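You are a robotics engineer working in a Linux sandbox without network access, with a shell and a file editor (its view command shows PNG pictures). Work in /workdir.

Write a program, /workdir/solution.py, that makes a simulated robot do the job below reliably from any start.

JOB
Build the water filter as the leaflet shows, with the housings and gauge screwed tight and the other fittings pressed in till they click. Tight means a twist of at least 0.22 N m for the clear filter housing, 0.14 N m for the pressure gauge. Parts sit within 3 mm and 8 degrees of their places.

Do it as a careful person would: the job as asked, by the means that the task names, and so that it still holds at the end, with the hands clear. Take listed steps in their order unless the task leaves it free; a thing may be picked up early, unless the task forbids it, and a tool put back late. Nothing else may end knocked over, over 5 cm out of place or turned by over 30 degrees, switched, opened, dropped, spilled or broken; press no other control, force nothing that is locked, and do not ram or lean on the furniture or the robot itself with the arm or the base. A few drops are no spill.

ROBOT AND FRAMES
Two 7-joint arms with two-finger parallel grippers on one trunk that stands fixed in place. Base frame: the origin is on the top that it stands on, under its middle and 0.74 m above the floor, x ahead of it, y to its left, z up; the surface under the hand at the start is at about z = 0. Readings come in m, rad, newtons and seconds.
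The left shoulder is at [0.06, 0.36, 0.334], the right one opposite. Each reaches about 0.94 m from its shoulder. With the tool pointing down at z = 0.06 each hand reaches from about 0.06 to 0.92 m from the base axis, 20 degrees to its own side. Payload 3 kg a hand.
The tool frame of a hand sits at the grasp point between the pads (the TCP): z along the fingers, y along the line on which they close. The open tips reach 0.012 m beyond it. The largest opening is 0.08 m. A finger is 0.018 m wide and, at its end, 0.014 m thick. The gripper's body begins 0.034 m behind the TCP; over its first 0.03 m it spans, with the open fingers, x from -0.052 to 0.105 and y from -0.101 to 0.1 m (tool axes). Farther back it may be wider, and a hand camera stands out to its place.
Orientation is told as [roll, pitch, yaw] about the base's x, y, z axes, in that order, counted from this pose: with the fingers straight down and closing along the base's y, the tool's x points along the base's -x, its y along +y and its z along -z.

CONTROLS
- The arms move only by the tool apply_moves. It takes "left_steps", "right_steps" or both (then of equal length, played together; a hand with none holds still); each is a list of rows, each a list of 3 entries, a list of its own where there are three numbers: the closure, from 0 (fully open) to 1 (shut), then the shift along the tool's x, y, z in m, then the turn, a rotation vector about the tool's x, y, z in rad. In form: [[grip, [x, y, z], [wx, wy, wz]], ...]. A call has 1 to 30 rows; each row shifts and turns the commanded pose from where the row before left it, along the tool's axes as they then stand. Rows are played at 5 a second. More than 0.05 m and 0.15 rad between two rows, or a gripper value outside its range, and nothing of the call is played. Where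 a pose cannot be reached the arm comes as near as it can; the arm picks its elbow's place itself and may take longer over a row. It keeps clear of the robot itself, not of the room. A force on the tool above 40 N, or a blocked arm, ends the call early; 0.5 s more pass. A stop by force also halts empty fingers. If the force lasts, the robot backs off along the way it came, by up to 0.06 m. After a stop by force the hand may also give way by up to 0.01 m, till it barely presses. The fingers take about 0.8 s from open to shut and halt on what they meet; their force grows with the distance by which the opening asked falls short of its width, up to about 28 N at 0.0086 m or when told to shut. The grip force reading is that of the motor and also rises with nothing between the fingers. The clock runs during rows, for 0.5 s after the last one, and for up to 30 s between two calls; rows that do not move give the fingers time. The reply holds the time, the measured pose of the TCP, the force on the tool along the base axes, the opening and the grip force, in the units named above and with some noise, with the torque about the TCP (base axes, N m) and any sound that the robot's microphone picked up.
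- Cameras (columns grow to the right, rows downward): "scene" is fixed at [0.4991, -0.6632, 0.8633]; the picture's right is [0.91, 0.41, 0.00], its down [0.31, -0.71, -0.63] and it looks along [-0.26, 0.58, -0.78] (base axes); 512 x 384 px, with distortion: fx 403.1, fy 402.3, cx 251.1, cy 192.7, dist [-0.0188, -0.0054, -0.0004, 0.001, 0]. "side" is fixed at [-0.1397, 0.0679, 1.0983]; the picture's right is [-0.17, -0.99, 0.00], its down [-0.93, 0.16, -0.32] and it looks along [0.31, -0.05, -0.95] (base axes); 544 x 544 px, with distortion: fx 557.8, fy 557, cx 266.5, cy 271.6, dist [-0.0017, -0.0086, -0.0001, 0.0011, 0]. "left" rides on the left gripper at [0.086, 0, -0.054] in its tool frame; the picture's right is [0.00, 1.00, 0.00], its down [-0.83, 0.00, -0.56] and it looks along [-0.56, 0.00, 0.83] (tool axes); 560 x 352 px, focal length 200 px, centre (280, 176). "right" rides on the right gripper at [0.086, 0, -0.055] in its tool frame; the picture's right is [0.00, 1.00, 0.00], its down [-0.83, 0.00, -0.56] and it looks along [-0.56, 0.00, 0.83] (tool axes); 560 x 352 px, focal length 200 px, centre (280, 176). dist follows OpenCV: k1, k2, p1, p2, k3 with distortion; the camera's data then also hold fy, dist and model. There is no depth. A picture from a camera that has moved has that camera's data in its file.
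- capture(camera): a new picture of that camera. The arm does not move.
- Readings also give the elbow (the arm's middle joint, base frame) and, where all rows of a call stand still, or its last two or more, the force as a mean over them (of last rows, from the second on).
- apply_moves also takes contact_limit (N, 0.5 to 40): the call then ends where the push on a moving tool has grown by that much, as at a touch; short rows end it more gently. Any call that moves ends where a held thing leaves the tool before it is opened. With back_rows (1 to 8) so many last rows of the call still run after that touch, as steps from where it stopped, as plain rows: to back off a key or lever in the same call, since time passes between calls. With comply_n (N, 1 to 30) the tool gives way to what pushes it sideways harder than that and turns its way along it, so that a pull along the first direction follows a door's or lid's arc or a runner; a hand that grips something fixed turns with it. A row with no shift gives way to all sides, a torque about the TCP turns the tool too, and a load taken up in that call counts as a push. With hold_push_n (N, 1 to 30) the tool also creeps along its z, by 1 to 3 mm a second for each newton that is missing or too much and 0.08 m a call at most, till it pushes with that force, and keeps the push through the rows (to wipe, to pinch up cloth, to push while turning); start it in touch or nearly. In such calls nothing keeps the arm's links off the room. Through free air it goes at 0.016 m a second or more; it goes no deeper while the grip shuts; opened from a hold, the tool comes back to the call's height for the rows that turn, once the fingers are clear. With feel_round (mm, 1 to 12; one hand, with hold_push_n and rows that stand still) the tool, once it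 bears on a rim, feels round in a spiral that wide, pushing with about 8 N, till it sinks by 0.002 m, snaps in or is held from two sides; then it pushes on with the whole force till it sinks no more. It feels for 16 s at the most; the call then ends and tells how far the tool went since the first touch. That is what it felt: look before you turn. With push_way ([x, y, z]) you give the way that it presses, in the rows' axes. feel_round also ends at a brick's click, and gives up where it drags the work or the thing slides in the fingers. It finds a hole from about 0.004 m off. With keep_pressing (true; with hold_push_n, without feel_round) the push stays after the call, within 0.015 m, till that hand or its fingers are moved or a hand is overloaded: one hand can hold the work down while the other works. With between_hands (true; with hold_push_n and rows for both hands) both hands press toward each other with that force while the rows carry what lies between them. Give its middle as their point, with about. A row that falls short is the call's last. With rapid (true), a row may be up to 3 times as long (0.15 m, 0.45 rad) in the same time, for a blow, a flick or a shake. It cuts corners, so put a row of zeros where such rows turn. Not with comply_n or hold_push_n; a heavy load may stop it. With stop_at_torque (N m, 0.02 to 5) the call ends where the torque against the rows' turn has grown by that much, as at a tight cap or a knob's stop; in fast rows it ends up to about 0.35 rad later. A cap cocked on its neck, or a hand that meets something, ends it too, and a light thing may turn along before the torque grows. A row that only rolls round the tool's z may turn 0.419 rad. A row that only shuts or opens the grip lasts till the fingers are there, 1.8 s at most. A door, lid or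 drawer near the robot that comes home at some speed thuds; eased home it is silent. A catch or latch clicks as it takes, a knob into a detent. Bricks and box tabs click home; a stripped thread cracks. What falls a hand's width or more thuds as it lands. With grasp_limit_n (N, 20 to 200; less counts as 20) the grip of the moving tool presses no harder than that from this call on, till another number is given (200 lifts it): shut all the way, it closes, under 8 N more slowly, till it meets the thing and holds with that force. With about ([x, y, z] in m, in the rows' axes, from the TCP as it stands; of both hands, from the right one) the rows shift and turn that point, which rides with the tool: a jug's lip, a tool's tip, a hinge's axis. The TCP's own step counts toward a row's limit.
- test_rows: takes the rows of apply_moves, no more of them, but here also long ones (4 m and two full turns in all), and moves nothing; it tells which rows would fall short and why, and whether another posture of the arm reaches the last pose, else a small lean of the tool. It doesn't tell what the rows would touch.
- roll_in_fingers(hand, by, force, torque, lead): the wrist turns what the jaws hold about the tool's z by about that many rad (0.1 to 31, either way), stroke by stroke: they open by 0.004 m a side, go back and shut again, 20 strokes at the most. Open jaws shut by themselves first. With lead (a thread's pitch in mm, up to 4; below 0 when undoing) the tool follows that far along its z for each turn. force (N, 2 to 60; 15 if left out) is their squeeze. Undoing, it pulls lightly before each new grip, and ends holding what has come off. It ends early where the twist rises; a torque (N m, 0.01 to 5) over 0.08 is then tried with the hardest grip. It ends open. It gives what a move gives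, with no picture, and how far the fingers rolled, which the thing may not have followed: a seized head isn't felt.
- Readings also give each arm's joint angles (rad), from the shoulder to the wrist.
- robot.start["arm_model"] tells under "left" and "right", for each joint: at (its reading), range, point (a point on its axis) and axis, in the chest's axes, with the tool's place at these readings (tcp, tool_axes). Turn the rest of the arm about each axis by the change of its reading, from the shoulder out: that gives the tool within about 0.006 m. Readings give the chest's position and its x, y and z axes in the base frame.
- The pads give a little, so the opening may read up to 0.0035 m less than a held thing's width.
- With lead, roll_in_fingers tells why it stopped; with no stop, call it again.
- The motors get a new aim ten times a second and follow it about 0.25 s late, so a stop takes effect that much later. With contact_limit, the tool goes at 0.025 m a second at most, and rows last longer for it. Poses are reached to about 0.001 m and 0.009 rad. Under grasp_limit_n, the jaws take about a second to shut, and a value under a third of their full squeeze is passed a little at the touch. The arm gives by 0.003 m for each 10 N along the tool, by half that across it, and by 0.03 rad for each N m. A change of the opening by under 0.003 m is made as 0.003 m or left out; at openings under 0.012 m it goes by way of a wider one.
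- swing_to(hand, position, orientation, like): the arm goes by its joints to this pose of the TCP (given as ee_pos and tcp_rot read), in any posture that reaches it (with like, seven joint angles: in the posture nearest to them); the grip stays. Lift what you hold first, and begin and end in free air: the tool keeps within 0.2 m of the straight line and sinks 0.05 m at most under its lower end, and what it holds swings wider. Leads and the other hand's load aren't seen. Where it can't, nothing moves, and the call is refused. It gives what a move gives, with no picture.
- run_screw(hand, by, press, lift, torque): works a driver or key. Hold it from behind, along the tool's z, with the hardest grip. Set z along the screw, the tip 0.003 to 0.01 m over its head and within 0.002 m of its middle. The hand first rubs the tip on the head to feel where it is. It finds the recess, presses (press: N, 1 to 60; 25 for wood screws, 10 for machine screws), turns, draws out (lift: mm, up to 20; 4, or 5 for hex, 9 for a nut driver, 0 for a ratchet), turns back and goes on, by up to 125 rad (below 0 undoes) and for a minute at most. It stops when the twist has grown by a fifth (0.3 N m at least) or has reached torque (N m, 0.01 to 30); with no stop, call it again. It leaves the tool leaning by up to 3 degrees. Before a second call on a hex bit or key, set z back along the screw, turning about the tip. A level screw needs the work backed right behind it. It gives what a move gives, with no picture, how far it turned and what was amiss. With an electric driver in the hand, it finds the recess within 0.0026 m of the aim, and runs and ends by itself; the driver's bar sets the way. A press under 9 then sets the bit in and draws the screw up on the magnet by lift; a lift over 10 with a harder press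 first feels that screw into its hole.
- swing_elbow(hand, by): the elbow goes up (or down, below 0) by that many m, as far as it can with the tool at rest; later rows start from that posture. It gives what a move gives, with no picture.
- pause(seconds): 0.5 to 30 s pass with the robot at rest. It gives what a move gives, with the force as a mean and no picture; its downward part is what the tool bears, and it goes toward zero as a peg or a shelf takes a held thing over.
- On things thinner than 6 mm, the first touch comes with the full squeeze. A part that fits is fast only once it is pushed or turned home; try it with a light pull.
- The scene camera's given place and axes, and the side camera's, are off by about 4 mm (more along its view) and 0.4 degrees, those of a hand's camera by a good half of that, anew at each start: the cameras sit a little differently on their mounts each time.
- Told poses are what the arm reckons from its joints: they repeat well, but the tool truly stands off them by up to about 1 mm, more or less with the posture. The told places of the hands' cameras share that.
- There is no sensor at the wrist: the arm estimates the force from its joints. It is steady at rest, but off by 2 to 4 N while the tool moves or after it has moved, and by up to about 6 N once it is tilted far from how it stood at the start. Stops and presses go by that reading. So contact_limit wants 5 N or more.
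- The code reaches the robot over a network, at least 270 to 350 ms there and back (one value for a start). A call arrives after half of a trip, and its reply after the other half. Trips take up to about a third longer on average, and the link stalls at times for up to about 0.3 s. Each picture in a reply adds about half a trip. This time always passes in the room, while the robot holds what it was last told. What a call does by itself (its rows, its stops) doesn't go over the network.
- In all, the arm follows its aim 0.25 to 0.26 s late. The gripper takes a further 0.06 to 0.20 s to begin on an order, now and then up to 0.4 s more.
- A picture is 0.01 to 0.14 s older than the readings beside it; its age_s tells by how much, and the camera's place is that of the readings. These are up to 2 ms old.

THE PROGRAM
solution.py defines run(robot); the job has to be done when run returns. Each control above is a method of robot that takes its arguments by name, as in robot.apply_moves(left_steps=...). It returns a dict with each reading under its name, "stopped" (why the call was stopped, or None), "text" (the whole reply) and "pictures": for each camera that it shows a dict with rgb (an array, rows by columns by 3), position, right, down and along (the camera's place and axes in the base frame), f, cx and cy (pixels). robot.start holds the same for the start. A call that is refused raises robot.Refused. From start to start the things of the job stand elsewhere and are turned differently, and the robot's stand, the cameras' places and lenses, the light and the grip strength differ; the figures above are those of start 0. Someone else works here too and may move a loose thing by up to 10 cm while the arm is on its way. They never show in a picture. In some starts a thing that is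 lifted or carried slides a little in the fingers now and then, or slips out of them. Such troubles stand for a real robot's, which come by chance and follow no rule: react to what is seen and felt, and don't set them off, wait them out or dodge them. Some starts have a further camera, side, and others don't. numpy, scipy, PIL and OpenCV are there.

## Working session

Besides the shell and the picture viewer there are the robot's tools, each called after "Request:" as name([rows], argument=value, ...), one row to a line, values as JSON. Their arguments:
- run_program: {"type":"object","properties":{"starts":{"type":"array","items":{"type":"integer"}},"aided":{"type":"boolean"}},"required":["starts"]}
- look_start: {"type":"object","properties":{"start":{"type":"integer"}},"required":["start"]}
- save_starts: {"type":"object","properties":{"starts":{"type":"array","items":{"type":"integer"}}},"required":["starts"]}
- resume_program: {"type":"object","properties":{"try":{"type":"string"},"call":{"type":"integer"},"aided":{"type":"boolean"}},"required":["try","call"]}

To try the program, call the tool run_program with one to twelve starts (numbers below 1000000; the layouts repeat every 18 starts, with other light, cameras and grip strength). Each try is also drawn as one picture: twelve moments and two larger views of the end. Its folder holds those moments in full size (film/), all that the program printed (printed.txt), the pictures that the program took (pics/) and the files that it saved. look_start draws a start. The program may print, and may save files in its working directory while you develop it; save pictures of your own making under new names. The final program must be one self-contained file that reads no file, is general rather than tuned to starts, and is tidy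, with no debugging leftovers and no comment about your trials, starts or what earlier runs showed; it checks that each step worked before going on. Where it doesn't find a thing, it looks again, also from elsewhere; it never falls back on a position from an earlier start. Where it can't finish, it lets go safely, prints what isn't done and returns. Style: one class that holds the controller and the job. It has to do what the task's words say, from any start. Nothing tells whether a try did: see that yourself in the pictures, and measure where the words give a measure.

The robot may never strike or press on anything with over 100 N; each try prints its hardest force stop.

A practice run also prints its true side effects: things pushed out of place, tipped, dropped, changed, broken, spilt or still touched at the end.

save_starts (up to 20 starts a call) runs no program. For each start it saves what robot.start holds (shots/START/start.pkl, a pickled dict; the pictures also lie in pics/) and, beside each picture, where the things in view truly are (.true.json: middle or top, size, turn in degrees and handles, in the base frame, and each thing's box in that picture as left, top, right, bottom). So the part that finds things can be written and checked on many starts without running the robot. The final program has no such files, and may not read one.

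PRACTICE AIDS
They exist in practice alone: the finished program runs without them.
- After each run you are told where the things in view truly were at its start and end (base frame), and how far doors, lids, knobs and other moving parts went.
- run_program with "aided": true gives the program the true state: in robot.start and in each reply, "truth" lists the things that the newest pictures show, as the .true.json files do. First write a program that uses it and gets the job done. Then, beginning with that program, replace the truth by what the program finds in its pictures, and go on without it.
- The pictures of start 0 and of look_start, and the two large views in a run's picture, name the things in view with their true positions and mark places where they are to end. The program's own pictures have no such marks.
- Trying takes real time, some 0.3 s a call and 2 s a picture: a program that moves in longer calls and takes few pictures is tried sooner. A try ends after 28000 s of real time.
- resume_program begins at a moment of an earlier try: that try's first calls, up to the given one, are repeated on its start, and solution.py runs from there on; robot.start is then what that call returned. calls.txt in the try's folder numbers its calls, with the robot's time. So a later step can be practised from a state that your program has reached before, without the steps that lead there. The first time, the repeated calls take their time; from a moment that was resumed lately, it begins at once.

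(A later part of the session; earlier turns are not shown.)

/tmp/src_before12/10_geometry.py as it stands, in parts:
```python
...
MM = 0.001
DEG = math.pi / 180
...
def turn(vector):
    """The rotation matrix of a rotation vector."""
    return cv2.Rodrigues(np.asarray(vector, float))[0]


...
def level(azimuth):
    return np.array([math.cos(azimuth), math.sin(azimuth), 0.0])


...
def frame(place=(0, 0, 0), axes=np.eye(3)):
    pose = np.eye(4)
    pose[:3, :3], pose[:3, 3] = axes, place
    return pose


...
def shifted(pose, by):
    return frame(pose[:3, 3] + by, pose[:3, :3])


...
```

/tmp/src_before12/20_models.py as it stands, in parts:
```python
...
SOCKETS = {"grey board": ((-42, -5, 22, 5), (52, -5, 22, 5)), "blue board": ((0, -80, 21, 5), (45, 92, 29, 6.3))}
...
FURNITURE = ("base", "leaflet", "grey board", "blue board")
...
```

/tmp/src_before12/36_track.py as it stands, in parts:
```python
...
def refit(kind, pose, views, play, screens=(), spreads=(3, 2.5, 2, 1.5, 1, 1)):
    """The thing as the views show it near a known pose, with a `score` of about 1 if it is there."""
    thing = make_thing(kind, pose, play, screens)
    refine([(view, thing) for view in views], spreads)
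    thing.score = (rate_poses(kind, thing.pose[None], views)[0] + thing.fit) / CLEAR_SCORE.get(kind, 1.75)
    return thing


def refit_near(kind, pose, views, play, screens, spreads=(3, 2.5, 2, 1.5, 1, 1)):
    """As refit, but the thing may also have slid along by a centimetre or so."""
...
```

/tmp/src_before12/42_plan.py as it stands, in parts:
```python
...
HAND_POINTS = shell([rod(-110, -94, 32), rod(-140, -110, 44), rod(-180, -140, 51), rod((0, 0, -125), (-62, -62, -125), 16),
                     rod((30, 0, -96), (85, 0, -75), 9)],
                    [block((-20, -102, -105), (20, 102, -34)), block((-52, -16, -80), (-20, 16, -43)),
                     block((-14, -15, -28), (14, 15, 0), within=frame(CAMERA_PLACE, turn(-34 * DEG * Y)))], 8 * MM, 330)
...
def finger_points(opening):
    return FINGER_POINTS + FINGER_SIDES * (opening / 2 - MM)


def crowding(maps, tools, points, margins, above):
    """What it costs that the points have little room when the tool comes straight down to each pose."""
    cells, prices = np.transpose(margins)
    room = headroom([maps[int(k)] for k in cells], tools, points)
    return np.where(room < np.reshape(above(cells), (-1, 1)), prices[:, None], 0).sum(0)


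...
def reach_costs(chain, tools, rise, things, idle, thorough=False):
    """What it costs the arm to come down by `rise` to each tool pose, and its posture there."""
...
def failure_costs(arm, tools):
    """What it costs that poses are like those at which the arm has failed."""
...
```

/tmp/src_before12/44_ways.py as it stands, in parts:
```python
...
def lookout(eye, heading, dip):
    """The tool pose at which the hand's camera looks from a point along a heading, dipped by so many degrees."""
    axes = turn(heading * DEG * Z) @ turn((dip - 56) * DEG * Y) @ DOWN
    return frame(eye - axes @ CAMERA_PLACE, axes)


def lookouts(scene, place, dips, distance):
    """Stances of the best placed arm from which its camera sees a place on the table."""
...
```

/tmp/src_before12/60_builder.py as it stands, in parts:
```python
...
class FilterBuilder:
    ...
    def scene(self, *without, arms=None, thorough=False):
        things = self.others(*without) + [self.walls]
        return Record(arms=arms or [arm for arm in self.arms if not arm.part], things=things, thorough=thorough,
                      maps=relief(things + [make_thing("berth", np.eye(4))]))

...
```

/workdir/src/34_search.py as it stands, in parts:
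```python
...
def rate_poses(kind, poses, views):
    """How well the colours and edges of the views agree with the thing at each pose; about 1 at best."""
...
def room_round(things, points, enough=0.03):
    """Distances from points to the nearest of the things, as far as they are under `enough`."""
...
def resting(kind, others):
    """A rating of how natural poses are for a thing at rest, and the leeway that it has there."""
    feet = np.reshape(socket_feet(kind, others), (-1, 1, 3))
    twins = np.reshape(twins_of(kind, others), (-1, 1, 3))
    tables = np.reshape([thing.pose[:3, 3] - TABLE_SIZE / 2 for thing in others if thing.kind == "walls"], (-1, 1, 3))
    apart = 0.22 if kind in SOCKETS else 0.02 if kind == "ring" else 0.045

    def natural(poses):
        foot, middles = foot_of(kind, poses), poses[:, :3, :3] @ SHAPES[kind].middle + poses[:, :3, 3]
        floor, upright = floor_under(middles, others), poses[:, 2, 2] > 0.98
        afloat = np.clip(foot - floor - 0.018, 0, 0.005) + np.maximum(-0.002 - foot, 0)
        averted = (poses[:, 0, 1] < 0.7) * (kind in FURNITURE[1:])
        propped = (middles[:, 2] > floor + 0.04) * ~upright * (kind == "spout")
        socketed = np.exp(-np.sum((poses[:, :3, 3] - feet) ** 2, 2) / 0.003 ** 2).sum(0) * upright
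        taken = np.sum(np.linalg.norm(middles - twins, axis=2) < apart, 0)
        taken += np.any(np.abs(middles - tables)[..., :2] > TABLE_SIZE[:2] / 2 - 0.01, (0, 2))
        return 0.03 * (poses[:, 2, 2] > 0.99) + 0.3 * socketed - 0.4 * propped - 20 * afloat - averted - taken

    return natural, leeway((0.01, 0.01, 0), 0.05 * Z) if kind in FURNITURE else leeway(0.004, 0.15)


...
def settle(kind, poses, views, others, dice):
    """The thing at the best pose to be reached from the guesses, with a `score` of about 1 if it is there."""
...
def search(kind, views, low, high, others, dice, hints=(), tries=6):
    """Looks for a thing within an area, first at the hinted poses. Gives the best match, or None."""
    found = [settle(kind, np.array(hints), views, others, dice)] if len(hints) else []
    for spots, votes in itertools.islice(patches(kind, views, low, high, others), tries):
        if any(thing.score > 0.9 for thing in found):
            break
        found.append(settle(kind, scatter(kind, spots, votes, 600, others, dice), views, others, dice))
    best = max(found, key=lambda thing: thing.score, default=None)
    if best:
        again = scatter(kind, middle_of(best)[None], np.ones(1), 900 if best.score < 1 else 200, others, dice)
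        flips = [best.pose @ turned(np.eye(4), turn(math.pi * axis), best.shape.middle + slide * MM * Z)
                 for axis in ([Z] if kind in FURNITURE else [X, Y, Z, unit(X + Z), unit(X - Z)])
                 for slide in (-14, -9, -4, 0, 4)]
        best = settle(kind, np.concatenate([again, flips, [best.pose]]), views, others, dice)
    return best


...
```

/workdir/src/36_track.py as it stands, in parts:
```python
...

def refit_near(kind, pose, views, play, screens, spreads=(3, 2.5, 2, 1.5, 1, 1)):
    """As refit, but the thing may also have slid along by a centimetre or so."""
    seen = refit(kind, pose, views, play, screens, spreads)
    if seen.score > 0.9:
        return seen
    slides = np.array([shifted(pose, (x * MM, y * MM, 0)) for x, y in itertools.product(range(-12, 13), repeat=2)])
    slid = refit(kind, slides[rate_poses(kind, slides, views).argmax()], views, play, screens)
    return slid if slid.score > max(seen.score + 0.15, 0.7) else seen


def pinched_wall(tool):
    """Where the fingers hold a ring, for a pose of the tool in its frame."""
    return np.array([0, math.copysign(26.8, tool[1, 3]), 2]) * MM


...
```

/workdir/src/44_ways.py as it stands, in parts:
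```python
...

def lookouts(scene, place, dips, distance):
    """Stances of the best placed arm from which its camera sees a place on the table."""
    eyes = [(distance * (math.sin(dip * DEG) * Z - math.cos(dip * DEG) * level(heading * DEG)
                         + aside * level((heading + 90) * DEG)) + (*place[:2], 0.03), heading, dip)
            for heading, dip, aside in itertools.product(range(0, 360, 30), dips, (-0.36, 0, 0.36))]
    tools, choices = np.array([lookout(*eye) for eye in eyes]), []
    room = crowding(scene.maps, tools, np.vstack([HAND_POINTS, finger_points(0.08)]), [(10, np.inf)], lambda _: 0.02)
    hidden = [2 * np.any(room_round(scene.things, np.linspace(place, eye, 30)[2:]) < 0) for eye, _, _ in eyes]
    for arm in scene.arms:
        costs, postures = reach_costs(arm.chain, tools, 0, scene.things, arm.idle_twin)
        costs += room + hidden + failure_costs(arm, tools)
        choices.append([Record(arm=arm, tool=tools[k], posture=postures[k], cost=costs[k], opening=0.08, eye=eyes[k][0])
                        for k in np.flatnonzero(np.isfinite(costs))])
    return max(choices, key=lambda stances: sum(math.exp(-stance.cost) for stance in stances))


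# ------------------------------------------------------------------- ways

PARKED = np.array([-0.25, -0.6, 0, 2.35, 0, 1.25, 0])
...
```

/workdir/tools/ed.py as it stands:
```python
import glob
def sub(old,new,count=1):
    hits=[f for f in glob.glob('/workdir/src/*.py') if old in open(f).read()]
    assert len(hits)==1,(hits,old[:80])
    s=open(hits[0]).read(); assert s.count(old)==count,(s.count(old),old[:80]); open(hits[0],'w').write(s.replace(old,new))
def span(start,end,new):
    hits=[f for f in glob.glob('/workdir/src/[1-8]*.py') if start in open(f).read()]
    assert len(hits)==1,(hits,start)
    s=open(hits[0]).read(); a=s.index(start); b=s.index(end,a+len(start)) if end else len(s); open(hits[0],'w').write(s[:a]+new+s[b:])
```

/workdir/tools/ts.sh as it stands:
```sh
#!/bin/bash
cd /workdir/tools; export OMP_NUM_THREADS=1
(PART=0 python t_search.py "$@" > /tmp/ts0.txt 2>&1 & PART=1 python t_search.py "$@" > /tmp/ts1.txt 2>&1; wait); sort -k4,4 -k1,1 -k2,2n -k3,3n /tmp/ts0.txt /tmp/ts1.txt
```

```bash
cd /workdir/tools; export OMP_NUM_THREADS=1; cat > /tmp/a.py <<'EOF'
from ed import *
sub('''        best = settle(kind, np.concatenate([again, flips, [best.pose]]), views, others, dice)
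    return best
''','''        better = settle(kind, np.concatenate([again, flips, [best.pose]]), views, others, dice)
        best = better if better.score > best.score - 0.03 else best
    return best
''')
sub('''        taken = np.sum(np.linalg.norm(middles - twins, axis=2) < apart, 0)
''','''        taken = np.sum(np.linalg.norm(middles - twins, axis=2) < apart, 0) + (room_round(bases, middles, 0.0) < 0)
''')
sub('''    apart = 0.22 if kind in SOCKETS else 0.02 if kind == "ring" else 0.045
''','''    bases = [thing for thing in others if thing.kind == "base" and kind not in ("ring", *FURNITURE)]
    apart = 0.22 if kind in SOCKETS else 0.02 if kind == "ring" else 0.045
''')
span('def lookouts(','# ------------------------------------------------------------------- ways','''def lookouts(scene, place, dips, distance):
    """Stances of the best placed arm from which its camera sees a place, from about a distance or farther off."""
    eyes = [((distance + extra) * (math.sin(dip * DEG) * Z - math.cos(dip * DEG) * level(heading * DEG)
                                   + aside * level((heading + 90) * DEG)) + (*place[:2], 0.03), heading, dip, extra)
            for heading, dip, aside, extra in itertools.product(range(0, 360, 30), dips, (-0.36, 0, 0.36), (0, 0.06))]
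    tools, choices = np.array([lookout(*eye[:3]) for eye in eyes]), []
    room = crowding(scene.maps, tools, np.vstack([HAND_POINTS, finger_points(0.08)]), [(10, np.inf)], lambda _: 0.02)
    room += [40 * extra + 5 * np.any(room_round(scene.things, np.linspace(place, eye, 30)[4:]) < 0.008)
             for eye, _, _, extra in eyes]
    for arm in scene.arms:
        costs, postures = reach_costs(arm.chain, tools, 0, scene.things, arm.idle_twin)
        costs += room + failure_costs(arm, tools)
        choices.append([Record(arm=arm, tool=tools[k], posture=postures[k], cost=costs[k], opening=0.08, eye=eyes[k][0])
                        for k in np.flatnonzero(np.isfinite(costs))])
    return max(choices, key=lambda stances: sum(math.exp(-stance.cost) for stance in stances))


''')
span('def refit_near(','def pinched_wall','''def refit_near(kind, pose, views, play, screens, spreads=(3, 2.5, 2, 1.5, 1, 1)):
    """As refit, but the thing may also have slid along by a centimetre or so, or the spout have swung round."""
    seen = refit(kind, pose, views, play, screens, spreads)
    if seen.score > 0.9:
        return seen
    slides = [shifted(pose, (x * MM, y * MM, 0)) for x, y in itertools.product(range(-12, 13), repeat=2)]
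    swings = [seen.pose @ frame(0 * Z, turn((*lean, spin))) for spin in np.linspace(-0.4, 0.4, 33)
              for lean in itertools.product((-0.04, -0.02, 0, 0.02, 0.04), repeat=2) if kind == "spout"]
    guesses = np.array(slides + swings)
    moved = refit(kind, guesses[rate_poses(kind, guesses, views).argmax()], views, play, screens)
    return moved if moved.score > max(seen.score + 0.15, 0.7) else seen


''')
EOF
python < /tmp/a.py; grep -n "^def frame\b\|^def frame(\|^def turn(\|^def crowding" -A4 ../src/* | head -30; for s in 0 1; do SEED=$s ./ts.sh "026*" gauge stopper elbow > /tmp/ts_new$s.txt; done; paste <(sed 's/ f0.*//' /tmp/ts_old.txt) <(cut -d' ' -f5,6 /tmp/ts_new0.txt) <(cut -d' ' -f5,6 /tmp/ts_new1.txt)| cut -c5- | head -37 | grep xx
```

```text
../src/10_geometry.py:31:def turn(vector):
../src/10_geometry.py-32-    """The rotation matrix of a rotation vector."""
../src/10_geometry.py-33-    return cv2.Rodrigues(np.asarray(vector, float))[0]
../src/10_geometry.py-34-
../src/10_geometry.py-35-
--
../src/10_geometry.py:66:def frame(place=(0, 0, 0), axes=np.eye(3)):
../src/10_geometry.py-67-    pose = np.eye(4)
../src/10_geometry.py-68-    pose[:3, :3], pose[:3, 3] = axes, place
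../src/10_geometry.py-69-    return pose
../src/10_geometry.py-70-
--
../src/42_plan.py:68:def crowding(maps, tools, points, margins, above):
../src/42_plan.py-69-    """What it costs that the points have little room when the tool comes straight down to each pose."""
../src/42_plan.py-70-    cells, prices = np.transpose(margins)
../src/42_plan.py-71-    room = headroom([maps[int(k)] for k in cells], tools, points)
../src/42_plan.py-72-    return np.where(room < np.reshape(above(cells), (-1, 1)), prices[:, None], 0).sum(0)
181 149 elbow OK s0.75	xx s0.59	xx s0.60
181 235 elbow OK s0.66	OK s0.67	xx s0.56
184 120 elbow xx s0.61	xx s0.65	xx s0.65
184 124 elbow xx s0.51	xx s0.53	xx s0.52
186 190 elbow xx s0.52	xx s0.56	xx s0.55
186 194 elbow xx s0.49	xx s0.50	xx s0.83
181 343 gauge xx s0.42	xx s0.47	xx s0.43
181 348 gauge xx s0.34	xx s0.40	xx s0.37
184 291 gauge xx s0.39	xx s0.38	xx s0.42
184 347 gauge xx s0.30	OK s0.76	OK s0.74
184 354 gauge xx s0.34	OK s0.80	OK s0.80
186 353 gauge xx s0.45	OK s0.57	OK s0.53
186 360 gauge xx s0.30	OK s0.45	OK s0.55
187 184 gauge xx s0.39	xx s0.40	xx s0.43
187 190 gauge xx s0.24	OK s0.78	OK s0.76
181 433 stopper xx s0.58	OK s0.70	OK s0.69
186 475 stopper xx s0.49	OK s0.72	OK s0.78
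186 482 stopper xx s0.52	OK s0.70	OK s0.68
```

```bash
cd /workdir/tools; export OMP_NUM_THREADS=1; cat par.sh; timeout 570 ./par.sh t_find.py 0 "0*" > /tmp/find_new.txt 2>&1; grep -c . /tmp/find_new.txt; grep BAD /tmp/find_new.txt | cut -c1-220
```

```text
#!/bin/bash
cd /workdir/tools; export OMP_NUM_THREADS=1; f=$1; shift
(python $f "range(0,9)" "$@" > /tmp/o1 2>&1 &  python $f "range(9,18)" "$@" > /tmp/o2 2>&1; wait); cat /tmp/o1 /tmp/o2
0
```

```bash
cd /workdir/tools; pkill -f t_find.py; cat /tmp/o1 /tmp/o2 | wc -l; cat /tmp/o1 /tmp/o2 | grep BAD | cut -c1-250; tail -n 2 /tmp/o1 /tmp/o2 | cut -c1-250; cat t_find.py | head -40
```

```text
8
020_start102 18s  BAD:stopper[1.00 d6 t-90 y0]
023_start138 23s  BAD:stopper[0.88 d0 t-20 y0]
024_start145 17s  BAD:spout[0.88 d8 t-1 y0]
==> /tmp/o1 <==
023_start138 23s  BAD:stopper[0.88 d0 t-20 y0]
024_start145 17s  BAD:spout[0.88 d8 t-1 y0]

==> /tmp/o2 <==
019_start5 22s  housing 0.75
024_start149 21s  housing 0.81
"""t_find.py range [seed] [runs]: the builder's survey on recorded pictures (005/006 by layout, or the given runs)"""
import sys,time,glob,os
from lib import *
import replay
G={}
for f in sorted(glob.glob('/workdir/src/[1-6]*.py')): exec(compile(open(f).read(),f,'exec'),G)
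NAMES={'grey board':'grey parts','blue board':'blue parts'}
def shots_of(s):
    if isinstance(s,int): d=load(s); return d['start'],[(x['pic'],x['read']) for x in d['shots']]
    f=open(f'/workdir/runs/{s}/replies.pkl','rb'); R=[pickle.load(f) for _ in range(29)]; out=[]
    for n,k,r in R[:60]:
        if n=='capture': out.append((list(replay.dec(r)['pictures'].values())[0],last))
        else: last=r
    return R[0][2],out[:12]
def gained(p):
    g=float(os.environ.get('GAIN',1)); im=p['rgb']*g
    if g<1: im=im+np.random.default_rng(0).normal(0,1.5,im.shape)
    return {**p,'rgb':np.uint8(im.clip(0,255)+.5*(g<1))}
def one(s,seed):
    start,shots=shots_of(s); b=G['FilterBuilder'](Record(start=start)); b.dice=np.random.default_rng(seed); it=iter(shots); t0=time.time()
    lay=s if isinstance(s,int) else int(s.split('start')[1])%18
    def snap(arm): p,b.state=next(it); p=gained(p); return p,arm.mount,b.tool(arm),float(b.read(arm,'opening'))
    b.snapshot=snap; b.glide=lambda *a,**k:0; line=''
    try: b.survey(0)
    except RuntimeError as e: line+=' '+str(e)
    T=truth(lay); used=[]; mid=middle_of
    for t in b.things[1:]:
        c=min([c for c in T if NAMES.get(t.kind,t.kind) in c['name'] and not any(u['name']==c['name'] and length(np.subtract(u['centre'],c['centre']))<.02 for u in used)],key=lambda c:length(c['centre']-mid(t))); used.append(c)
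        e=length(c['centre']-mid(t))*1000,angle_between(t.pose[:3,2],Z)/DEG-c['tilt'],wrap(azimuth_of(t.pose[:3,0])-c['yaw']*DEG)/DEG*(t.shape.reach>.12)
        if t.kind in TWO_ENDED: e=e[0],min(abs(e[1]),abs(180-e[1]-2*c['tilt'])),0
        if e[0]>4+2*(t.kind=='spout') or 8<abs(e[1]) or abs(e[2])>3: line+=f' BAD:{t.kind}[{t.score:.2f} d%.0f t%.0f y%.0f]'%e
        elif t.score<0.85: line+=f' {t.kind} {t.score:.2f}'
    if line or b.missing: print(s,f'{time.time()-t0:.0f}s',line,*['MISSING:'+t.kind for t in b.missing],flush=True)
    if isinstance(s,int) and os.environ.get('SAVE'): pickle.dump([(k.kind,k.pose) for k in b.things[1:]],open(f'/workdir/view/found{s}.pkl','wb'))
if __name__=='__main__':
    runs=sorted(os.path.basename(d) for d in glob.glob('/workdir/runs/'+sys.argv[3]) if os.path.basename(d)>'018') if len(sys.argv)>3 else None
    r=eval(sys.argv[1])
    for s in (runs[bool(r[0])::2] if runs else r): one(s,int(sys.argv[2]) if len(sys.argv)>2 else 0)
```

```bash
cd /workdir; cat /tmp/o1 /tmp/o2; awk 'length>120{print FILENAME":"FNR":"length": "$0}' src/[1-6]*.py
```

```text
020_start102 18s  BAD:stopper[1.00 d6 t-90 y0]
021_start113 20s  housing 0.82
023_start108 22s  housing 0.85
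023_start138 23s  BAD:stopper[0.88 d0 t-20 y0]
024_start145 17s  BAD:spout[0.88 d8 t-1 y0]
018_start8 20s  housing 0.84
019_start5 22s  housing 0.75
024_start149 21s  housing 0.81
src/32_colour.py:76:121:     tones = np.where(clipped[..., 1] & (np.abs(warmth) < 0.2), GLARE, np.ravel_multi_index(bins, TONE_BINS, mode="clip"))
src/34_search.py:41:122:     open_to = np.array([cast(shape, shape.middle + way, rims - shape.middle - way, 0.15 * MM).min(1) > 1 for way in ways])
src/34_search.py:45:124:                   spine=shape.start[side_rod] + shape.axis[side_rod] * shape.side_height[::stride, None], side_rod=side_rod)
src/34_search.py:214:128:     return (poses[:, :3, :3] @ (shape.middle + 0.7 * shape.reach * np.array(ways)).T + poses[:, :3, 3:]).reshape(len(poses), -1)
src/34_search.py:270:122:             weights = clear / (1 + (offsets / (0.6 * spread)) ** 2) ** 2 / (0.5 + spread) ** 2 * min(1, 150 / len(points))
src/34_search.py:280:121:             thing.pose = shifted(turned(thing.pose, turn(change[3:]), carry(thing.pose, thing.shape.middle)), change[:3])
src/34_search.py:323:128:         return [frame((x, y, 0), turn(yaw * Z)) for x, y, yaw in dice.uniform((0.45, -0.2, -1.75), (0.75, 0.3, -1.4), (600, 3))]
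src/34_search.py:360:122:         leaflets, spine = [other for other in others if other.kind == "leaflet"], carry(thing.pose, probes("spout").spine)
src/42_plan.py:15:123: HAND_POINTS = shell([rod(-110, -94, 32), rod(-140, -110, 44), rod(-180, -140, 51), rod((0, 0, -125), (-62, -62, -125), 16),
src/42_plan.py:335:124:     lying = [spin @ way for way in [axes] * bool(abs(axes[2, 2]) < 0.9) + [part.pose[:3, :3]] * anyhow for spin in spins(4)]
src/42_plan.py:357:124:         again = found and best_stances(scene, part.kind, pose, numbered or dict(enumerate(grips_of(part.kind))), 0.05, True)
src/44_ways.py:33:121:     return min(reached(scene, stances, 0.05), key=lambda stance: stance.cost + 2 * length(stance.arm.aim[:3, 3] - place),
```

```bash
cd /workdir; cat src/42_plan.py
```

```text
# ------------------------------------------------------ room for the hand

CELL, MAP_LOW, MAP_SIZE = 1.5 * MM, np.array([-0.15, -0.85]), np.array([720, 1160])
# Margins of the fingers and of the hand's body, in cells, and what it costs to have less.
MARGINS = (((1, np.inf), (2, 1.5), (4, 0.5)), ((2, np.inf), (4, 4.0), (7, 2.0), (10, 0.8)))


def shell(rods, blocks, step, count):
    shape = make_shape(rods, blocks, step)
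    return np.float32(np.vstack([shape.points[clearance(shape, shape.points) > -MM], skin(shape, count).points]))


HAND_POINTS = shell([rod(-110, -94, 32), rod(-140, -110, 44), rod(-180, -140, 51), rod((0, 0, -125), (-62, -62, -125), 16),
                     rod((30, 0, -96), (85, 0, -75), 9)],
                    [block((-20, -102, -105), (20, 102, -34)), block((-52, -16, -80), (-20, 16, -43)),
                     block((-14, -15, -28), (14, 15, 0), within=frame(CAMERA_PLACE, turn(-34 * DEG * Y)))], 8 * MM, 330)
FINGER_POINTS = shell([], finger_blocks(0.002), 4 * MM, 120)
FINGER_SIDES = np.float32(np.sign(FINGER_POINTS) * Y)


def cells_of(points):
    return np.int32((points[..., :2] - np.float32(MAP_LOW)) / np.float32(CELL) + 0.5).clip(0, MAP_SIZE - 1)


@functools.lru_cache(120)
def top_view(kind, pose_bytes):
    """The window of the map that a thing covers, and the heights of its top there."""
    shape, pose = SHAPES[kind], np.frombuffer(pose_bytes).reshape(4, 4)
    corners = cells_of(carry(pose, shape.middle + CORNERS * shape.half))
    window = tuple(slice(low, high + 1) for low, high in zip(corners.min(0), corners.max(0)))
    spots = np.moveaxis(np.mgrid[window], 0, -1) * CELL + MAP_LOW
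    eye = np.append(spots.mean((0, 1)) + 0.1, 1000)
    rays = np.pad(spots.reshape(-1, 2), ((0, 0), (0, 1))) - eye
    depth = cast(shape, local(pose, eye), rays @ pose[:3, :3]).min(1).reshape(spots.shape[:2])
    return window, np.float32(eye[2] * (1 - np.minimum(depth, 1)))


def relief(things, widest=10):
    """Height maps of the things, widened by 0, 1, 2 ... cells."""
    maps = [np.zeros(MAP_SIZE, np.float32)]
    for thing in things:
        window, heights = top_view(thing.kind, thing.pose.tobytes())
        maps[0][window] = np.maximum(maps[0][window], heights)
    for k in range(widest):
        maps.append(cv2.dilate(maps[-1], cv2.getStructuringElement((cv2.MORPH_CROSS, cv2.MORPH_RECT)[k % 2], (3, 3))))
    return maps


def headroom(maps, poses, points):
    """For each height map and pose, how far the lowest of the points stays above the map."""
    room = np.empty((len(maps), len(poses)))
    for first in range(0, len(poses), 200):
        some = np.float32(poses[first:first + 200])
        x, y, z = (some[:, :3, :3] @ np.float32(points.T) + some[:, :3, 3:]).transpose(1, 0, 2)
        row, column = (np.int32((value - float(low)) / CELL + 0.5).clip(0, size - 1)
                       for value, low, size in zip((x, y), MAP_LOW, MAP_SIZE))
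        index = row * MAP_SIZE[1] + column
        room[:, first:first + 200] = [(z - heights.take(index)).min(1) for heights in maps]
    return room


def finger_points(opening):
    return FINGER_POINTS + FINGER_SIDES * (opening / 2 - MM)


def crowding(maps, tools, points, margins, above):
    """What it costs that the points have little room when the tool comes straight down to each pose."""
    cells, prices = np.transpose(margins)
    room = headroom([maps[int(k)] for k in cells], tools, points)
    return np.where(room < np.reshape(above(cells), (-1, 1)), prices[:, None], 0).sum(0)


def hand_costs(maps, own, tools, grip):
    """For each tool pose at a part, what the hand's place costs and how wide the fingers may open there."""
    costs = (np.arccos(np.clip(-tools[:, 2, 2], -1, 1)) / (45 * DEG)) ** 2 + 15 * tools[:, 2, 1] ** 2
    costs += np.clip(2.2 - 5 * tools[:, 2, :3] @ unit(CAMERA_PLACE), 0, 2.5)
    costs[(tools[:, 2, 2] > 0.1) | (np.abs(tools[:, 2, 1]) > 0.6)] = np.inf
    openings, live = np.zeros(len(tools)), np.isfinite(costs)
    costs[live] += crowding(maps, tools[live], HAND_POINTS, MARGINS[1], lambda cells: 0.7 * CELL * cells)
    live = np.isfinite(costs)
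    costs[live] += crowding(own, tools[live], HAND_POINTS, [(2, np.inf)], lambda cells: 0.003)
    costs[live] += crowding(maps, tools[live], finger_points(grip.width), MARGINS[0][:1], lambda cells: 0.0004)
    live = np.isfinite(costs)
    widths, tries = grip.width + 2 * MM * np.array(grip.gaps), []
    for rank, points in enumerate(map(finger_points, widths)):
        tries.append(0.6 * rank + crowding(maps, tools[live], points, MARGINS[0], lambda cells: 0.0004)
                     + crowding(own, tools[live], points, MARGINS[0][:1], lambda cells: 0.0004))
    costs[live] += np.min(tries, 0)
    openings[live] = widths[np.argmin(tries, 0)]
    return costs, openings


def arm_room(chain, postures, things, idle):
    """How far the arm stays from the things, arm and hand from the idle arm, and the wrist from the shoulder."""
    frames = joint_frames(chain, postures)
    balls = arm_balls(frames)
    room = room_round(things + [idle], balls.reshape(-1, 3), 0.13).reshape(balls.shape[:2])
    room = np.minimum(room, balls[..., 2]) - ARM_RADII
    hand = frames[:, 7, :3] @ np.array([(0, -0.09, -0.07, 1), (0, 0.09, -0.07, 1), (0.1, 0, -0.07, 1)]).T
    hand_room = room_round([idle], hand.transpose(0, 2, 1).reshape(-1, 3), 0.06).reshape(-1, 3) - 0.01
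    wrist, axle = balls[:, -1] - chain.shoulder, frames[:, 1, :3, 2]
    wrist_room = np.linalg.norm(wrist - axle * np.sum(wrist * axle, 1, keepdims=True).clip(-0.08, 0.08), axis=1) - 0.14
    return np.min([room.min(1), hand_room.min(1), 4 * wrist_room], 0)


def arm_costs(chain, postures, things, idle):
    costs = posture_costs(chain, postures)
    live = np.isfinite(costs)
    room = arm_room(chain, postures[live], things, idle)
    costs[live] += np.where(room > 0, 1.5 * np.exp(-np.abs(room) / 0.015), np.inf)
    return costs


def reach_costs(chain, tools, rise, things, idle, thorough=False):
    """What it costs the arm to come down by `rise` to each tool pose, and its posture there."""
    tries = []
    for style in POSTURE_STYLES if thorough else POSTURE_STYLES[:2]:
        postures = rung = postures_for(chain, tools, *style)
        costs = arm_costs(chain, postures, things, idle)
        for height in (rise / 2, rise):
            rung = follow(chain, rung, frame(height * Z) @ tools)
            costs = np.maximum(costs, arm_costs(chain, rung, things, idle))
        tries.append((costs, postures))
    costs, postures = map(np.array, zip(*tries))
    best = costs.argmin(0), np.arange(len(tools))
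    return costs[best], postures[best]


# ------------------------------------------------------------------ grips

def hold(width, tips, cost=0.0, beyond=None, aside=0, spins=(0,), leans=(0, 90), gaps=(9, 4), back=0):
    """A way to hold a part, in mm and degrees: the fingertips come down to the height `tips` of the upright
    part and pass its axis by at most `beyond`. The hand leans about the line of closing, either way, and
    draws `back` from the part before it rises."""
    leans = {side * lean for lean in range(leans[0], leans[1] + 1, (*leans, 15)[2]) for side in (-1, 1)}
    return Record(width=width, tips=tips, cost=cost, beyond=beyond, aside=aside, spins=spins, leans=leans, gaps=gaps,
                  back=back)


def barrel_holds(width, *heights):
    return ([hold(width, tips, 0.3 + 0.1 * rank ** 2, gaps=(12, 5)) for rank, tips in enumerate(heights)]
            + [hold(width, tips, 1.5, 4, leans=(45, 135), gaps=(12, 8, 5)) for tips in (5, 38, 70)])


HOLDS = {
    "ring": [hold(3.6, tips, cost, aside=side * 26.5, leans=leans, gaps=(5, 3.2)) for side in (-1, 1)
             for tips, cost, leans in ((-2.5, 0, (0, 45)), (0.6, 4.5, (0, 45)), (0.6, 5, (50, 55, 5)))],
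    **{colour: barrel_holds(40.2, 55, 45, 66, 76) for colour in COLLARS},
    "housing": [hold(30.8, 98), hold(30.8, 98, 1.5, 3, leans=(60, 90), gaps=(10, 7, 4))] + barrel_holds(54.6, 73, 50),
    "elbow": [hold(37.1, tips, cost, beyond, side * -9.45, (side * 90,), leans) for side in (-1, 1)
              for tips, cost, beyond, leans in ((18, 0, None, (0, 60)), (26, 1, None, (10, 30, 5)),
                                                (21, 0.3, 7, (36, 90, 6)), (21, 2, 4, (45, 135)))]
    + [hold(18.2, 18, 0.5, spins=(0, 180), leans=(0, 60))],
    "gauge": [hold(39.5, 16), hold(39.5, 21, 0.5), hold(39.5, 18, 1.5, 5, leans=(45, 180))],
    "stopper": [hold(15.2, 12.5), hold(15.2, 15.5, 1.0), hold(15.2, 12.5, 0.4, 5, leans=(30, 135))],
    "knob": [hold(29, 2.5), hold(29, 8, 0.8), hold(29, 12, 2.0), hold(29, 2.5, 0.8, 8, leans=(30, 180))],
    "spout": [hold(9.3, 100, 0.5, spins=(-40, 40, 140, 220), leans=(30, 60), gaps=(26, 18)),
              hold(9.3, 70, spins=(-30, 0, 30, 150, 180, 210), leans=(45, 90), gaps=(18, 9)),
              hold(9.3, 121, 6, spins=(0, 180), leans=(0, 45)),
              *[hold(9.3, tips, cost, beyond, spins=(-90, 90), leans=(60, 105), back=28)
                for tips in (70, 90) for cost, beyond in ((1.5, None), (4, 5), (6, 3))]],
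}
SHUT = Record(width=0, gaps=(0,))


@functools.lru_cache(None)
def grips_of(kind):
    """All the poses of the tool in a part's frame at which it may be held."""
    grips = []
    for way in HOLDS[kind]:
        for spin, lean in itertools.product(way.spins, np.radians(sorted(way.leans))):
            sine, cosine = abs(math.sin(lean)), math.cos(lean)
            depth, span = 9 * sine + max(12 * cosine, -9 * cosine), 12 * sine + 9 * abs(cosine)
            shy = max(0, span - (way.beyond or span))
            if kind == "ring" and lean:
                bite = 2.5 - way.tips
                shy = 12 * sine - 9 * cosine + (min(18 * cosine, bite * cosine / sine) - bite * sine / cosine) / 2
            place = np.array([shy * np.sign(lean), way.aside, way.tips + depth]) * MM
            pose = frame(axes=turn(spin * DEG * Z)) @ frame(place, turn(lean * Y) @ DOWN)
            eye = carry(pose, CAMERA_PLACE)
            blind = length(eye[:2]) < 0.045 and kind != "ring" or kind == "spout" and eye[0] > 3 * abs(eye[1])
            grips.append(Record(pose=pose, width=way.width * MM, gaps=way.gaps, back=way.back * MM,
                                cost=way.cost + blind * (8 if kind == "spout" else 0.8), unsure=False))
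    return grips


def rolled_grips(tilt):
    """Grips on a tilted ring, rolled round its wall so that the fingers close level at its high or its low side."""
    return [Record(**{**vars(grip), "cost": grip.cost + 2, "pose": turned(grip.pose, roll, pinched_wall(grip.pose))})
            for grip in grips_of("ring") for roll in (turn(tilt * X), turn(-tilt * X)) if tilt > 10 * DEG]


def rough_grips(part):
    """Grips right across a small part that does not stand, where it is narrow and two of its sides face each other."""
    if part.kind == "ring":
        return rolled_grips(math.acos(min(abs(part.pose[2, 2]), 1)))
    grips, points = [], carry(part.pose, np.vstack([part.shape.points, probes(part.kind).hull]))
    for spin in spins(36) if part.shape.reach < 0.04 and part.pose[2, 2] < 0.9 else ():
        along = points @ spin[:, 1]
        ends = np.array([points[np.abs(along - end) < MM].mean(0) for end in (along.min(), along.max())])
        narrowest = min(np.ptp(points @ spin @ level(angle * DEG)) for angle in range(60, 121, 5))
        if np.ptp(along) < 1.06 * narrowest and angle_between(ends[1] - ends[0], spin[:, 1]) < 20 * DEG:
            tips = max(points[:, 2].min() + 0.0025, ends[:, 2].min() - 0.008)
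            for lean in np.radians(range(-45, 46, 15)):
                place = np.append(ends.mean(0)[:2], tips + 0.009 * abs(math.sin(lean)) + 0.012 * math.cos(lean))
                grips.append(Record(pose=inverse(part.pose) @ frame(place, spin @ turn(lean * Y) @ DOWN),
                                    width=np.ptp(along), gaps=(8, 4), back=0.0, cost=2.5, unsure=False))
    return grips[:7] if part.kind in ROUND and part.pose[2, 2] < -0.98 else grips


def alike_poses(kind, pose, flips=True):
    """The poses at which a part is much the same to the fingers, among them those that let them close level."""
    if kind not in ROUND:
        droop = np.clip(-pose[2, 0] * pose[2, 1], -0.2, 0.2)
        return np.array([pose @ frame(axes=turn(droop * Z))] + [pose] * bool(abs(droop) > 0.03))
    slope = pose[2, :2] if length(pose[2, :2]) > 0.1 else pose[0, :2]
    poses = [pose @ frame(axes=turn((azimuth_of(slope) + k * 15 * DEG) * Z)) for k in range(24)]
    if flips and kind in TWO_ENDED:
        poses += [pose @ turned(np.eye(4), turn(math.pi * Y), SHAPES[kind].middle) for pose in poses]
    return np.array(poses)


# ------------------------------------------------------------------ plans

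# The number of the grip by which a part is held now.
HELD = -1
SKEWS = np.array([(0, 0, 0), (0, 0, 7.5)])
# What it is taken to cost to get a part from a socket to its goal where one move does not do.
FURTHER_REGRIPS = 30


def failure_costs(arm, tools):
    """What it costs that poses are like those at which the arm has failed."""
    costs = np.zeros(len(tools))
    for tool in arm.failures:
        near = np.linalg.norm(tools[:, :3, 3] - tool[:3, 3], axis=1) < 0.02
        costs += near * 12 * np.exp(-np.sum((tools - tool)[:, :3, :3] ** 2, (1, 2)) / 0.3)
    return costs


def reached(scene, stances, rise):
    """Yields the hand's stances for each arm that can come down to them, with its posture and its cost added."""
    tools = np.array([stance.tool for stance in stances])
    for arm in scene.arms * bool(stances):
        costs, postures = reach_costs(arm.chain, tools, rise, scene.things, arm.idle_twin, scene.thorough)
        for stance, cost, posture in zip(stances, costs + failure_costs(arm, tools), postures):
            if cost < np.inf:
                yield Record(**{**vars(stance), "cost": stance.cost + cost}, arm=arm, posture=posture)


def best_stances(scene, kind, pose, grips, rise, taking=False):
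    """For each arm and each of the numbered grips, the easiest stance at a part with the given pose.

    The scene holds the arms that may be used, the other things with their maps, and stances that have failed.
    """
    own, poses, stances = relief([make_thing(kind, pose)], 2), alike_poses(kind, pose, taking), []
    if taking and scene.thorough:
        poses = np.concatenate([poses @ turned(np.eye(4), turn(skew * DEG), SHAPES[kind].middle) for skew in SKEWS])
    for number, grip in grips.items():
        tools = poses @ grip.pose
        drawn_back = tools @ frame(-grip.back * (not taking) * Z)
        costs, openings = hand_costs(scene.maps, scene.maps if number == HELD else own, drawn_back, grip)
        if grip.back:
            costs = np.maximum(costs, hand_costs(scene.maps, scene.maps, tools, grip)[0])
        stances += [Record(grip=grip, number=number, part=poses[k], tool=tools[k], opening=openings[k], cost=costs[k])
                    for k in np.flatnonzero(np.isfinite(costs))]
    worst_first = sorted(reached(scene, stances, rise), key=lambda stance: -stance.cost)
    return {(stance.arm.name, stance.number): stance for stance in worst_first}


def hardship(scene, part):
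    """What it costs at least to have a hand at a part."""
    grips = dict(enumerate(grips_of(part.kind) + rough_grips(part)))
    stances = best_stances(scene, part.kind, part.pose, grips, 0.05).values()
    return min([30] + [stance.cost + stance.grip.cost for stance in stances])


def best_move(takes, puts):
    """The easiest pair of stances that share an arm and a grip; its cost is infinite if there is none."""
    moves = [Record(take=takes[key], put=put, cost=takes[key].cost + put.cost + put.grip.cost)
             for key, put in puts.items() if key in takes]
    return min(moves, key=lambda move: move.cost, default=Record(cost=np.inf))


def at_rest(kind, pose, things):
    """A seen pose, set upright or level, and down on what bears it, where it nearly is so."""
    axis, levels = pose[:3, 2], (0, 8, 15, DECK) if kind == "ring" else (0, 8, DECK)
    way = Z * np.sign(axis[2]) if abs(axis[2]) > 0.7 or kind in ("stopper", "gauge") else unit(axis * (1, 1, 0))
    if kind != "spout" and angle_between(axis, way) < (9 if SHAPES[kind].reach < 0.04 else 3 + 3 * abs(way[2])) * DEG:
        pose = turned(pose, turn_onto(axis, way), carry(pose, SHAPES[kind].middle))
    levels = [foot[2] / MM for foot in socket_feet(kind, things) if length(foot - pose[:3, 3]) < 0.012] or levels
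    drop = min((foot_of(kind, pose) - height * MM for height in levels), key=abs)
    return shifted(pose, -drop * Z * (-0.004 < drop < (0.004 if kind == "ring" else 0.0025)))


def open_spots(maps, kind, old_place, count=4):
    """Flat places with room round them, within easy reach, where a part may be set down."""
    heights, reach = maps[0][::4, ::4], SHAPES[kind].reach
    spots = np.moveaxis(np.indices(heights.shape), 0, -1) * 4 * CELL + MAP_LOW
    flat = cv2.morphologyEx(heights, cv2.MORPH_GRADIENT, np.ones((3, 3))) < 0.001
    to_step, to_thing, to_tall = (4 * CELL * cv2.distanceTransform(np.uint8(mask), cv2.DIST_L2, 5) for mask in
                                  (flat & (heights < 0.01), maps[2][::4, ::4] < 0.02, maps[2][::4, ::4] < 0.06))
    from_arm = np.hypot(spots[..., 0] - 0.06, np.abs(spots[..., 1]) - 0.36)
    merit = to_tall.clip(0, 0.16) + to_thing.clip(0, 0.08) - 2 * (np.abs(from_arm - 0.39) - 0.06).clip(0)
    merit -= (np.abs(spots[..., 1]) - 0.3).clip(0) + (0.1 - np.linalg.norm(spots - old_place[:2], axis=2)).clip(0)
    merit[(to_step < 0.6 * reach + 0.01) | (np.abs(spots[..., 1]) > 0.52) | (spots[..., 0] < 0.2)] = -np.inf
    for _ in range(count):
        best = np.unravel_index(merit.argmax(), merit.shape)
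        if np.isfinite(merit[best]):
            yield np.append(spots[best], heights[best])
        merit[np.linalg.norm(spots - spots[best], axis=2) < 0.12] = -np.inf


def spins(count):
    return [turn(2 * math.pi * k / count * Z) for k in range(count)]


def stations(scene, part, anyhow):
    """Poses at which a part can be left for a new grip, each with the depth by which it sinks in there.

    A small part that stands on its head is tipped so far that it comes to lie. If a part has to be left `anyhow`,
    there are also other poses from which it may fall over.
    """
    kind, axes, count = part.kind, part.pose[:3, :3], 12 if scene.thorough else 6
    loose = [thing for thing in scene.things if thing.kind in HOLDS]
    for foot in socket_feet(kind, scene.things):
        if room_round(loose, foot[None] + 0.015 * Z)[0] > 0.025:
            yield from ((frame(foot, spin), STEMS[kind][0] * MM) for spin in spins(1 if kind in ROUND else count))
    if axes[2, 2] < 0.55 and (axes[2, 2] > -0.55 or kind not in TWO_ENDED):
        tipped = 0.27 * Z * (axes[2, 2] < -0.9 and part.shape.reach < 0.04)
        axes = turn_onto(axes[:, 2], unit(level(azimuth_of(axes[:, 2])) - tipped)) @ axes
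    standing = [np.eye(3)] * (kind not in STEMS)
    lying = [spin @ way for way in [axes] * bool(abs(axes[2, 2]) < 0.9) + [part.pose[:3, :3]] * anyhow for spin in spins(4)]
    spots = list(open_spots(scene.maps, kind, middle_of(part)))
    for axes, spot in [*itertools.product(standing, spots), *itertools.product(lying, spots[:2])]:
        place = (spot - axes @ part.shape.middle) * (1, 1, 0) + (spot[2] - foot_of(kind, frame(axes=axes))) * Z
        yield frame(place, axes), 0.0


def plan_move(scene, part, goal, depth, detour, takes=None):
    """The next move of a part toward its goal: straight there or, where that is easier by `detour`, to a station.

    A part that is not round may also wait loosely in its goal, turned another way. With no goal, it is put aside.
    """
    def stances(pose, sink, keys, final=False):
        found = best_stances(scene, part.kind, pose, {number: grips[number] for _, number in keys}, sink + 0.04)
        for stance in found.values():
            stance.depth, stance.final = sink, final
            blind = carry(stance.tool, CAMERA_PLACE)[2] < pose[2, 3] + 0.015
            stance.cost += 5 * (sink > 0) * blind + 40 * (sink > 0 or final) * stance.grip.unsure
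        return found

    def by_way_of(pose, sink, keys, ends, beyond=np.inf):
        found, numbered = stances(pose, sink, keys), {number: grips[number] for _, number in ends}
        again = found and best_stances(scene, part.kind, pose, numbered or dict(enumerate(grips_of(part.kind))), 0.05, True)
        if goal is None:
            rest = min([8] + [stance.cost for stance in again.values()])
        else:
            rest = min(best_move(again, ends).cost, beyond) + detour
        for stance in found.values():
            stance.cost += rest
        return found

    grips = dict(enumerate(grips_of(part.kind) + rough_grips(part)))
    takes = takes or best_stances(scene, part.kind, part.pose, grips, 0.05, True)
    grips.update({stance.number: stance.grip for stance in takes.values()})
    keys = [(None, number) for number in grips if takes]
    puts = {} if goal is None else stances(goal, depth, keys, True)
    least = sum(min((stance.cost for stance in side.values()), default=0) for side in (takes, puts)) + detour
    if part.kind not in ROUND and puts and best_move(takes, puts).cost > least + 2:
        for found in [by_way_of(goal @ frame(0.002 * Z, spin), depth - 0.002, keys, puts) for spin in spins(8)[1:]]:
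            puts.update({key: put for key, put in found.items() if key not in puts or put.cost < puts[key].cost})
    best = best_move(takes, puts)
    drops = [0] + [0.005] * scene.thorough + [0.02] * (goal is None and HELD in grips)
    for drop, (pose, sink) in itertools.product(drops, stations(scene, part, goal is None)):
        if not takes or best.cost < least + 4 or drop and best.cost < np.inf:
            break
        beyond = FURTHER_REGRIPS if puts and (sink or pose[2, 2] < -0.1) else np.inf
        found = by_way_of(shifted(pose, drop * Z), sink, takes, puts, beyond)
        best = min(best, best_move(takes, found), key=lambda move: move.cost)
    best.part = part
    return best


def any_axes(count, dice):
    """Random orientations of the tool that point more or less down."""
    angles = dice.uniform(-1, 1, (count, 3)) ** (1, 3, 1) * (180, 25, 85)
    return Rotation.from_euler("ZXY", angles, degrees=True).as_matrix() @ DOWN


def random_tools(maps, part, span, dice, count=50000):
    """Yields tool poses that have a bit of the part between the pads and may have room."""
    axes = any_axes(count, dice)
    for _ in range(30):
        pads = dice.uniform((-1, -1, 0), 1, (count, 3)) ** (1, 3, 1) * (0.009, 0.8 * span, 0.01)
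        tools = frames(carry(part.pose, dice.choice(probes(part.kind).spine, count)), axes) @ frames(-pads)
        for points in (finger_points(2 * part.shape.radius.min())[::9], HAND_POINTS[::5], HAND_POINTS):
            tools = tools[headroom(maps[1:2], tools, points)[0] > 0]
        yield from tools


def awkward_stances(maps, part, dice):
    """Yields any stances that there is room for and that should do to get a part out of a corner.

    The pads have to meet sides that face each other. They may be askew or off the middle, since they bring the
    part into line as they shut.
    """
    faces, pose, own = skin(part.shape, 2000), alike_poses(part.kind, part.pose)[0], relief([part], 2)
    points, normals = carry(part.pose, faces.points), faces.normals @ part.pose[:3, :3].T
    span = 0.012 if part.kind in ("ring", "spout") else 0.036
    for tool in itertools.islice(random_tools(maps, part, span, dice), 15000):
        seen, facing = local(tool, points), normals @ tool[:3, 1]
        inside = np.flatnonzero(np.all(np.abs(seen) < (0.007, span, 0.008), 1))
        first, last = inside[np.argsort(seen[inside, 1])[[0, -1]]] if len(inside) else (0, 0)
        if min(-facing[first], facing[last], -normals[first] @ normals[last]) > 0.87:
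            width, aside = seen[last, 1] - seen[first, 1], (seen[last, 1] + seen[first, 1]) / 2
            bite = np.abs(facing[inside]) @ faces.areas[inside]
            grip = Record(pose=inverse(pose) @ tool @ frame(aside * Y), width=width, back=0.0, unsure=True,
                          gaps=np.minimum(abs(aside) + np.array([0.009, 0.006, 0.003]), 0.04 - width / 2) / MM,
                          cost=21 - 15 * facing[last] + 3e-4 / bite + abs(aside) * (200 + 1000 * abs(tool[2, 1])))
            (cost,), (opening,) = hand_costs(maps, own, tool[None], grip)
            if cost < np.inf:
                yield Record(grip=grip, tool=tool, opening=opening, cost=cost)


def plan_rescue(scene, part, dice):
    """The move that takes a part out of a corner by an awkward grip and leaves it in the open."""
    stances = list(itertools.islice(awkward_stances(scene.maps, part, dice), 2000))
    takes = sorted(reached(scene, stances, 0.05), key=lambda stance: stance.cost + stance.grip.cost)
    takes = {(stance.arm.name, k): Record(**vars(stance), number=k) for k, stance in enumerate(takes[:30])}
    return plan_move(scene, part, None, 0, 0, takes) if takes else Record(cost=np.inf)
```

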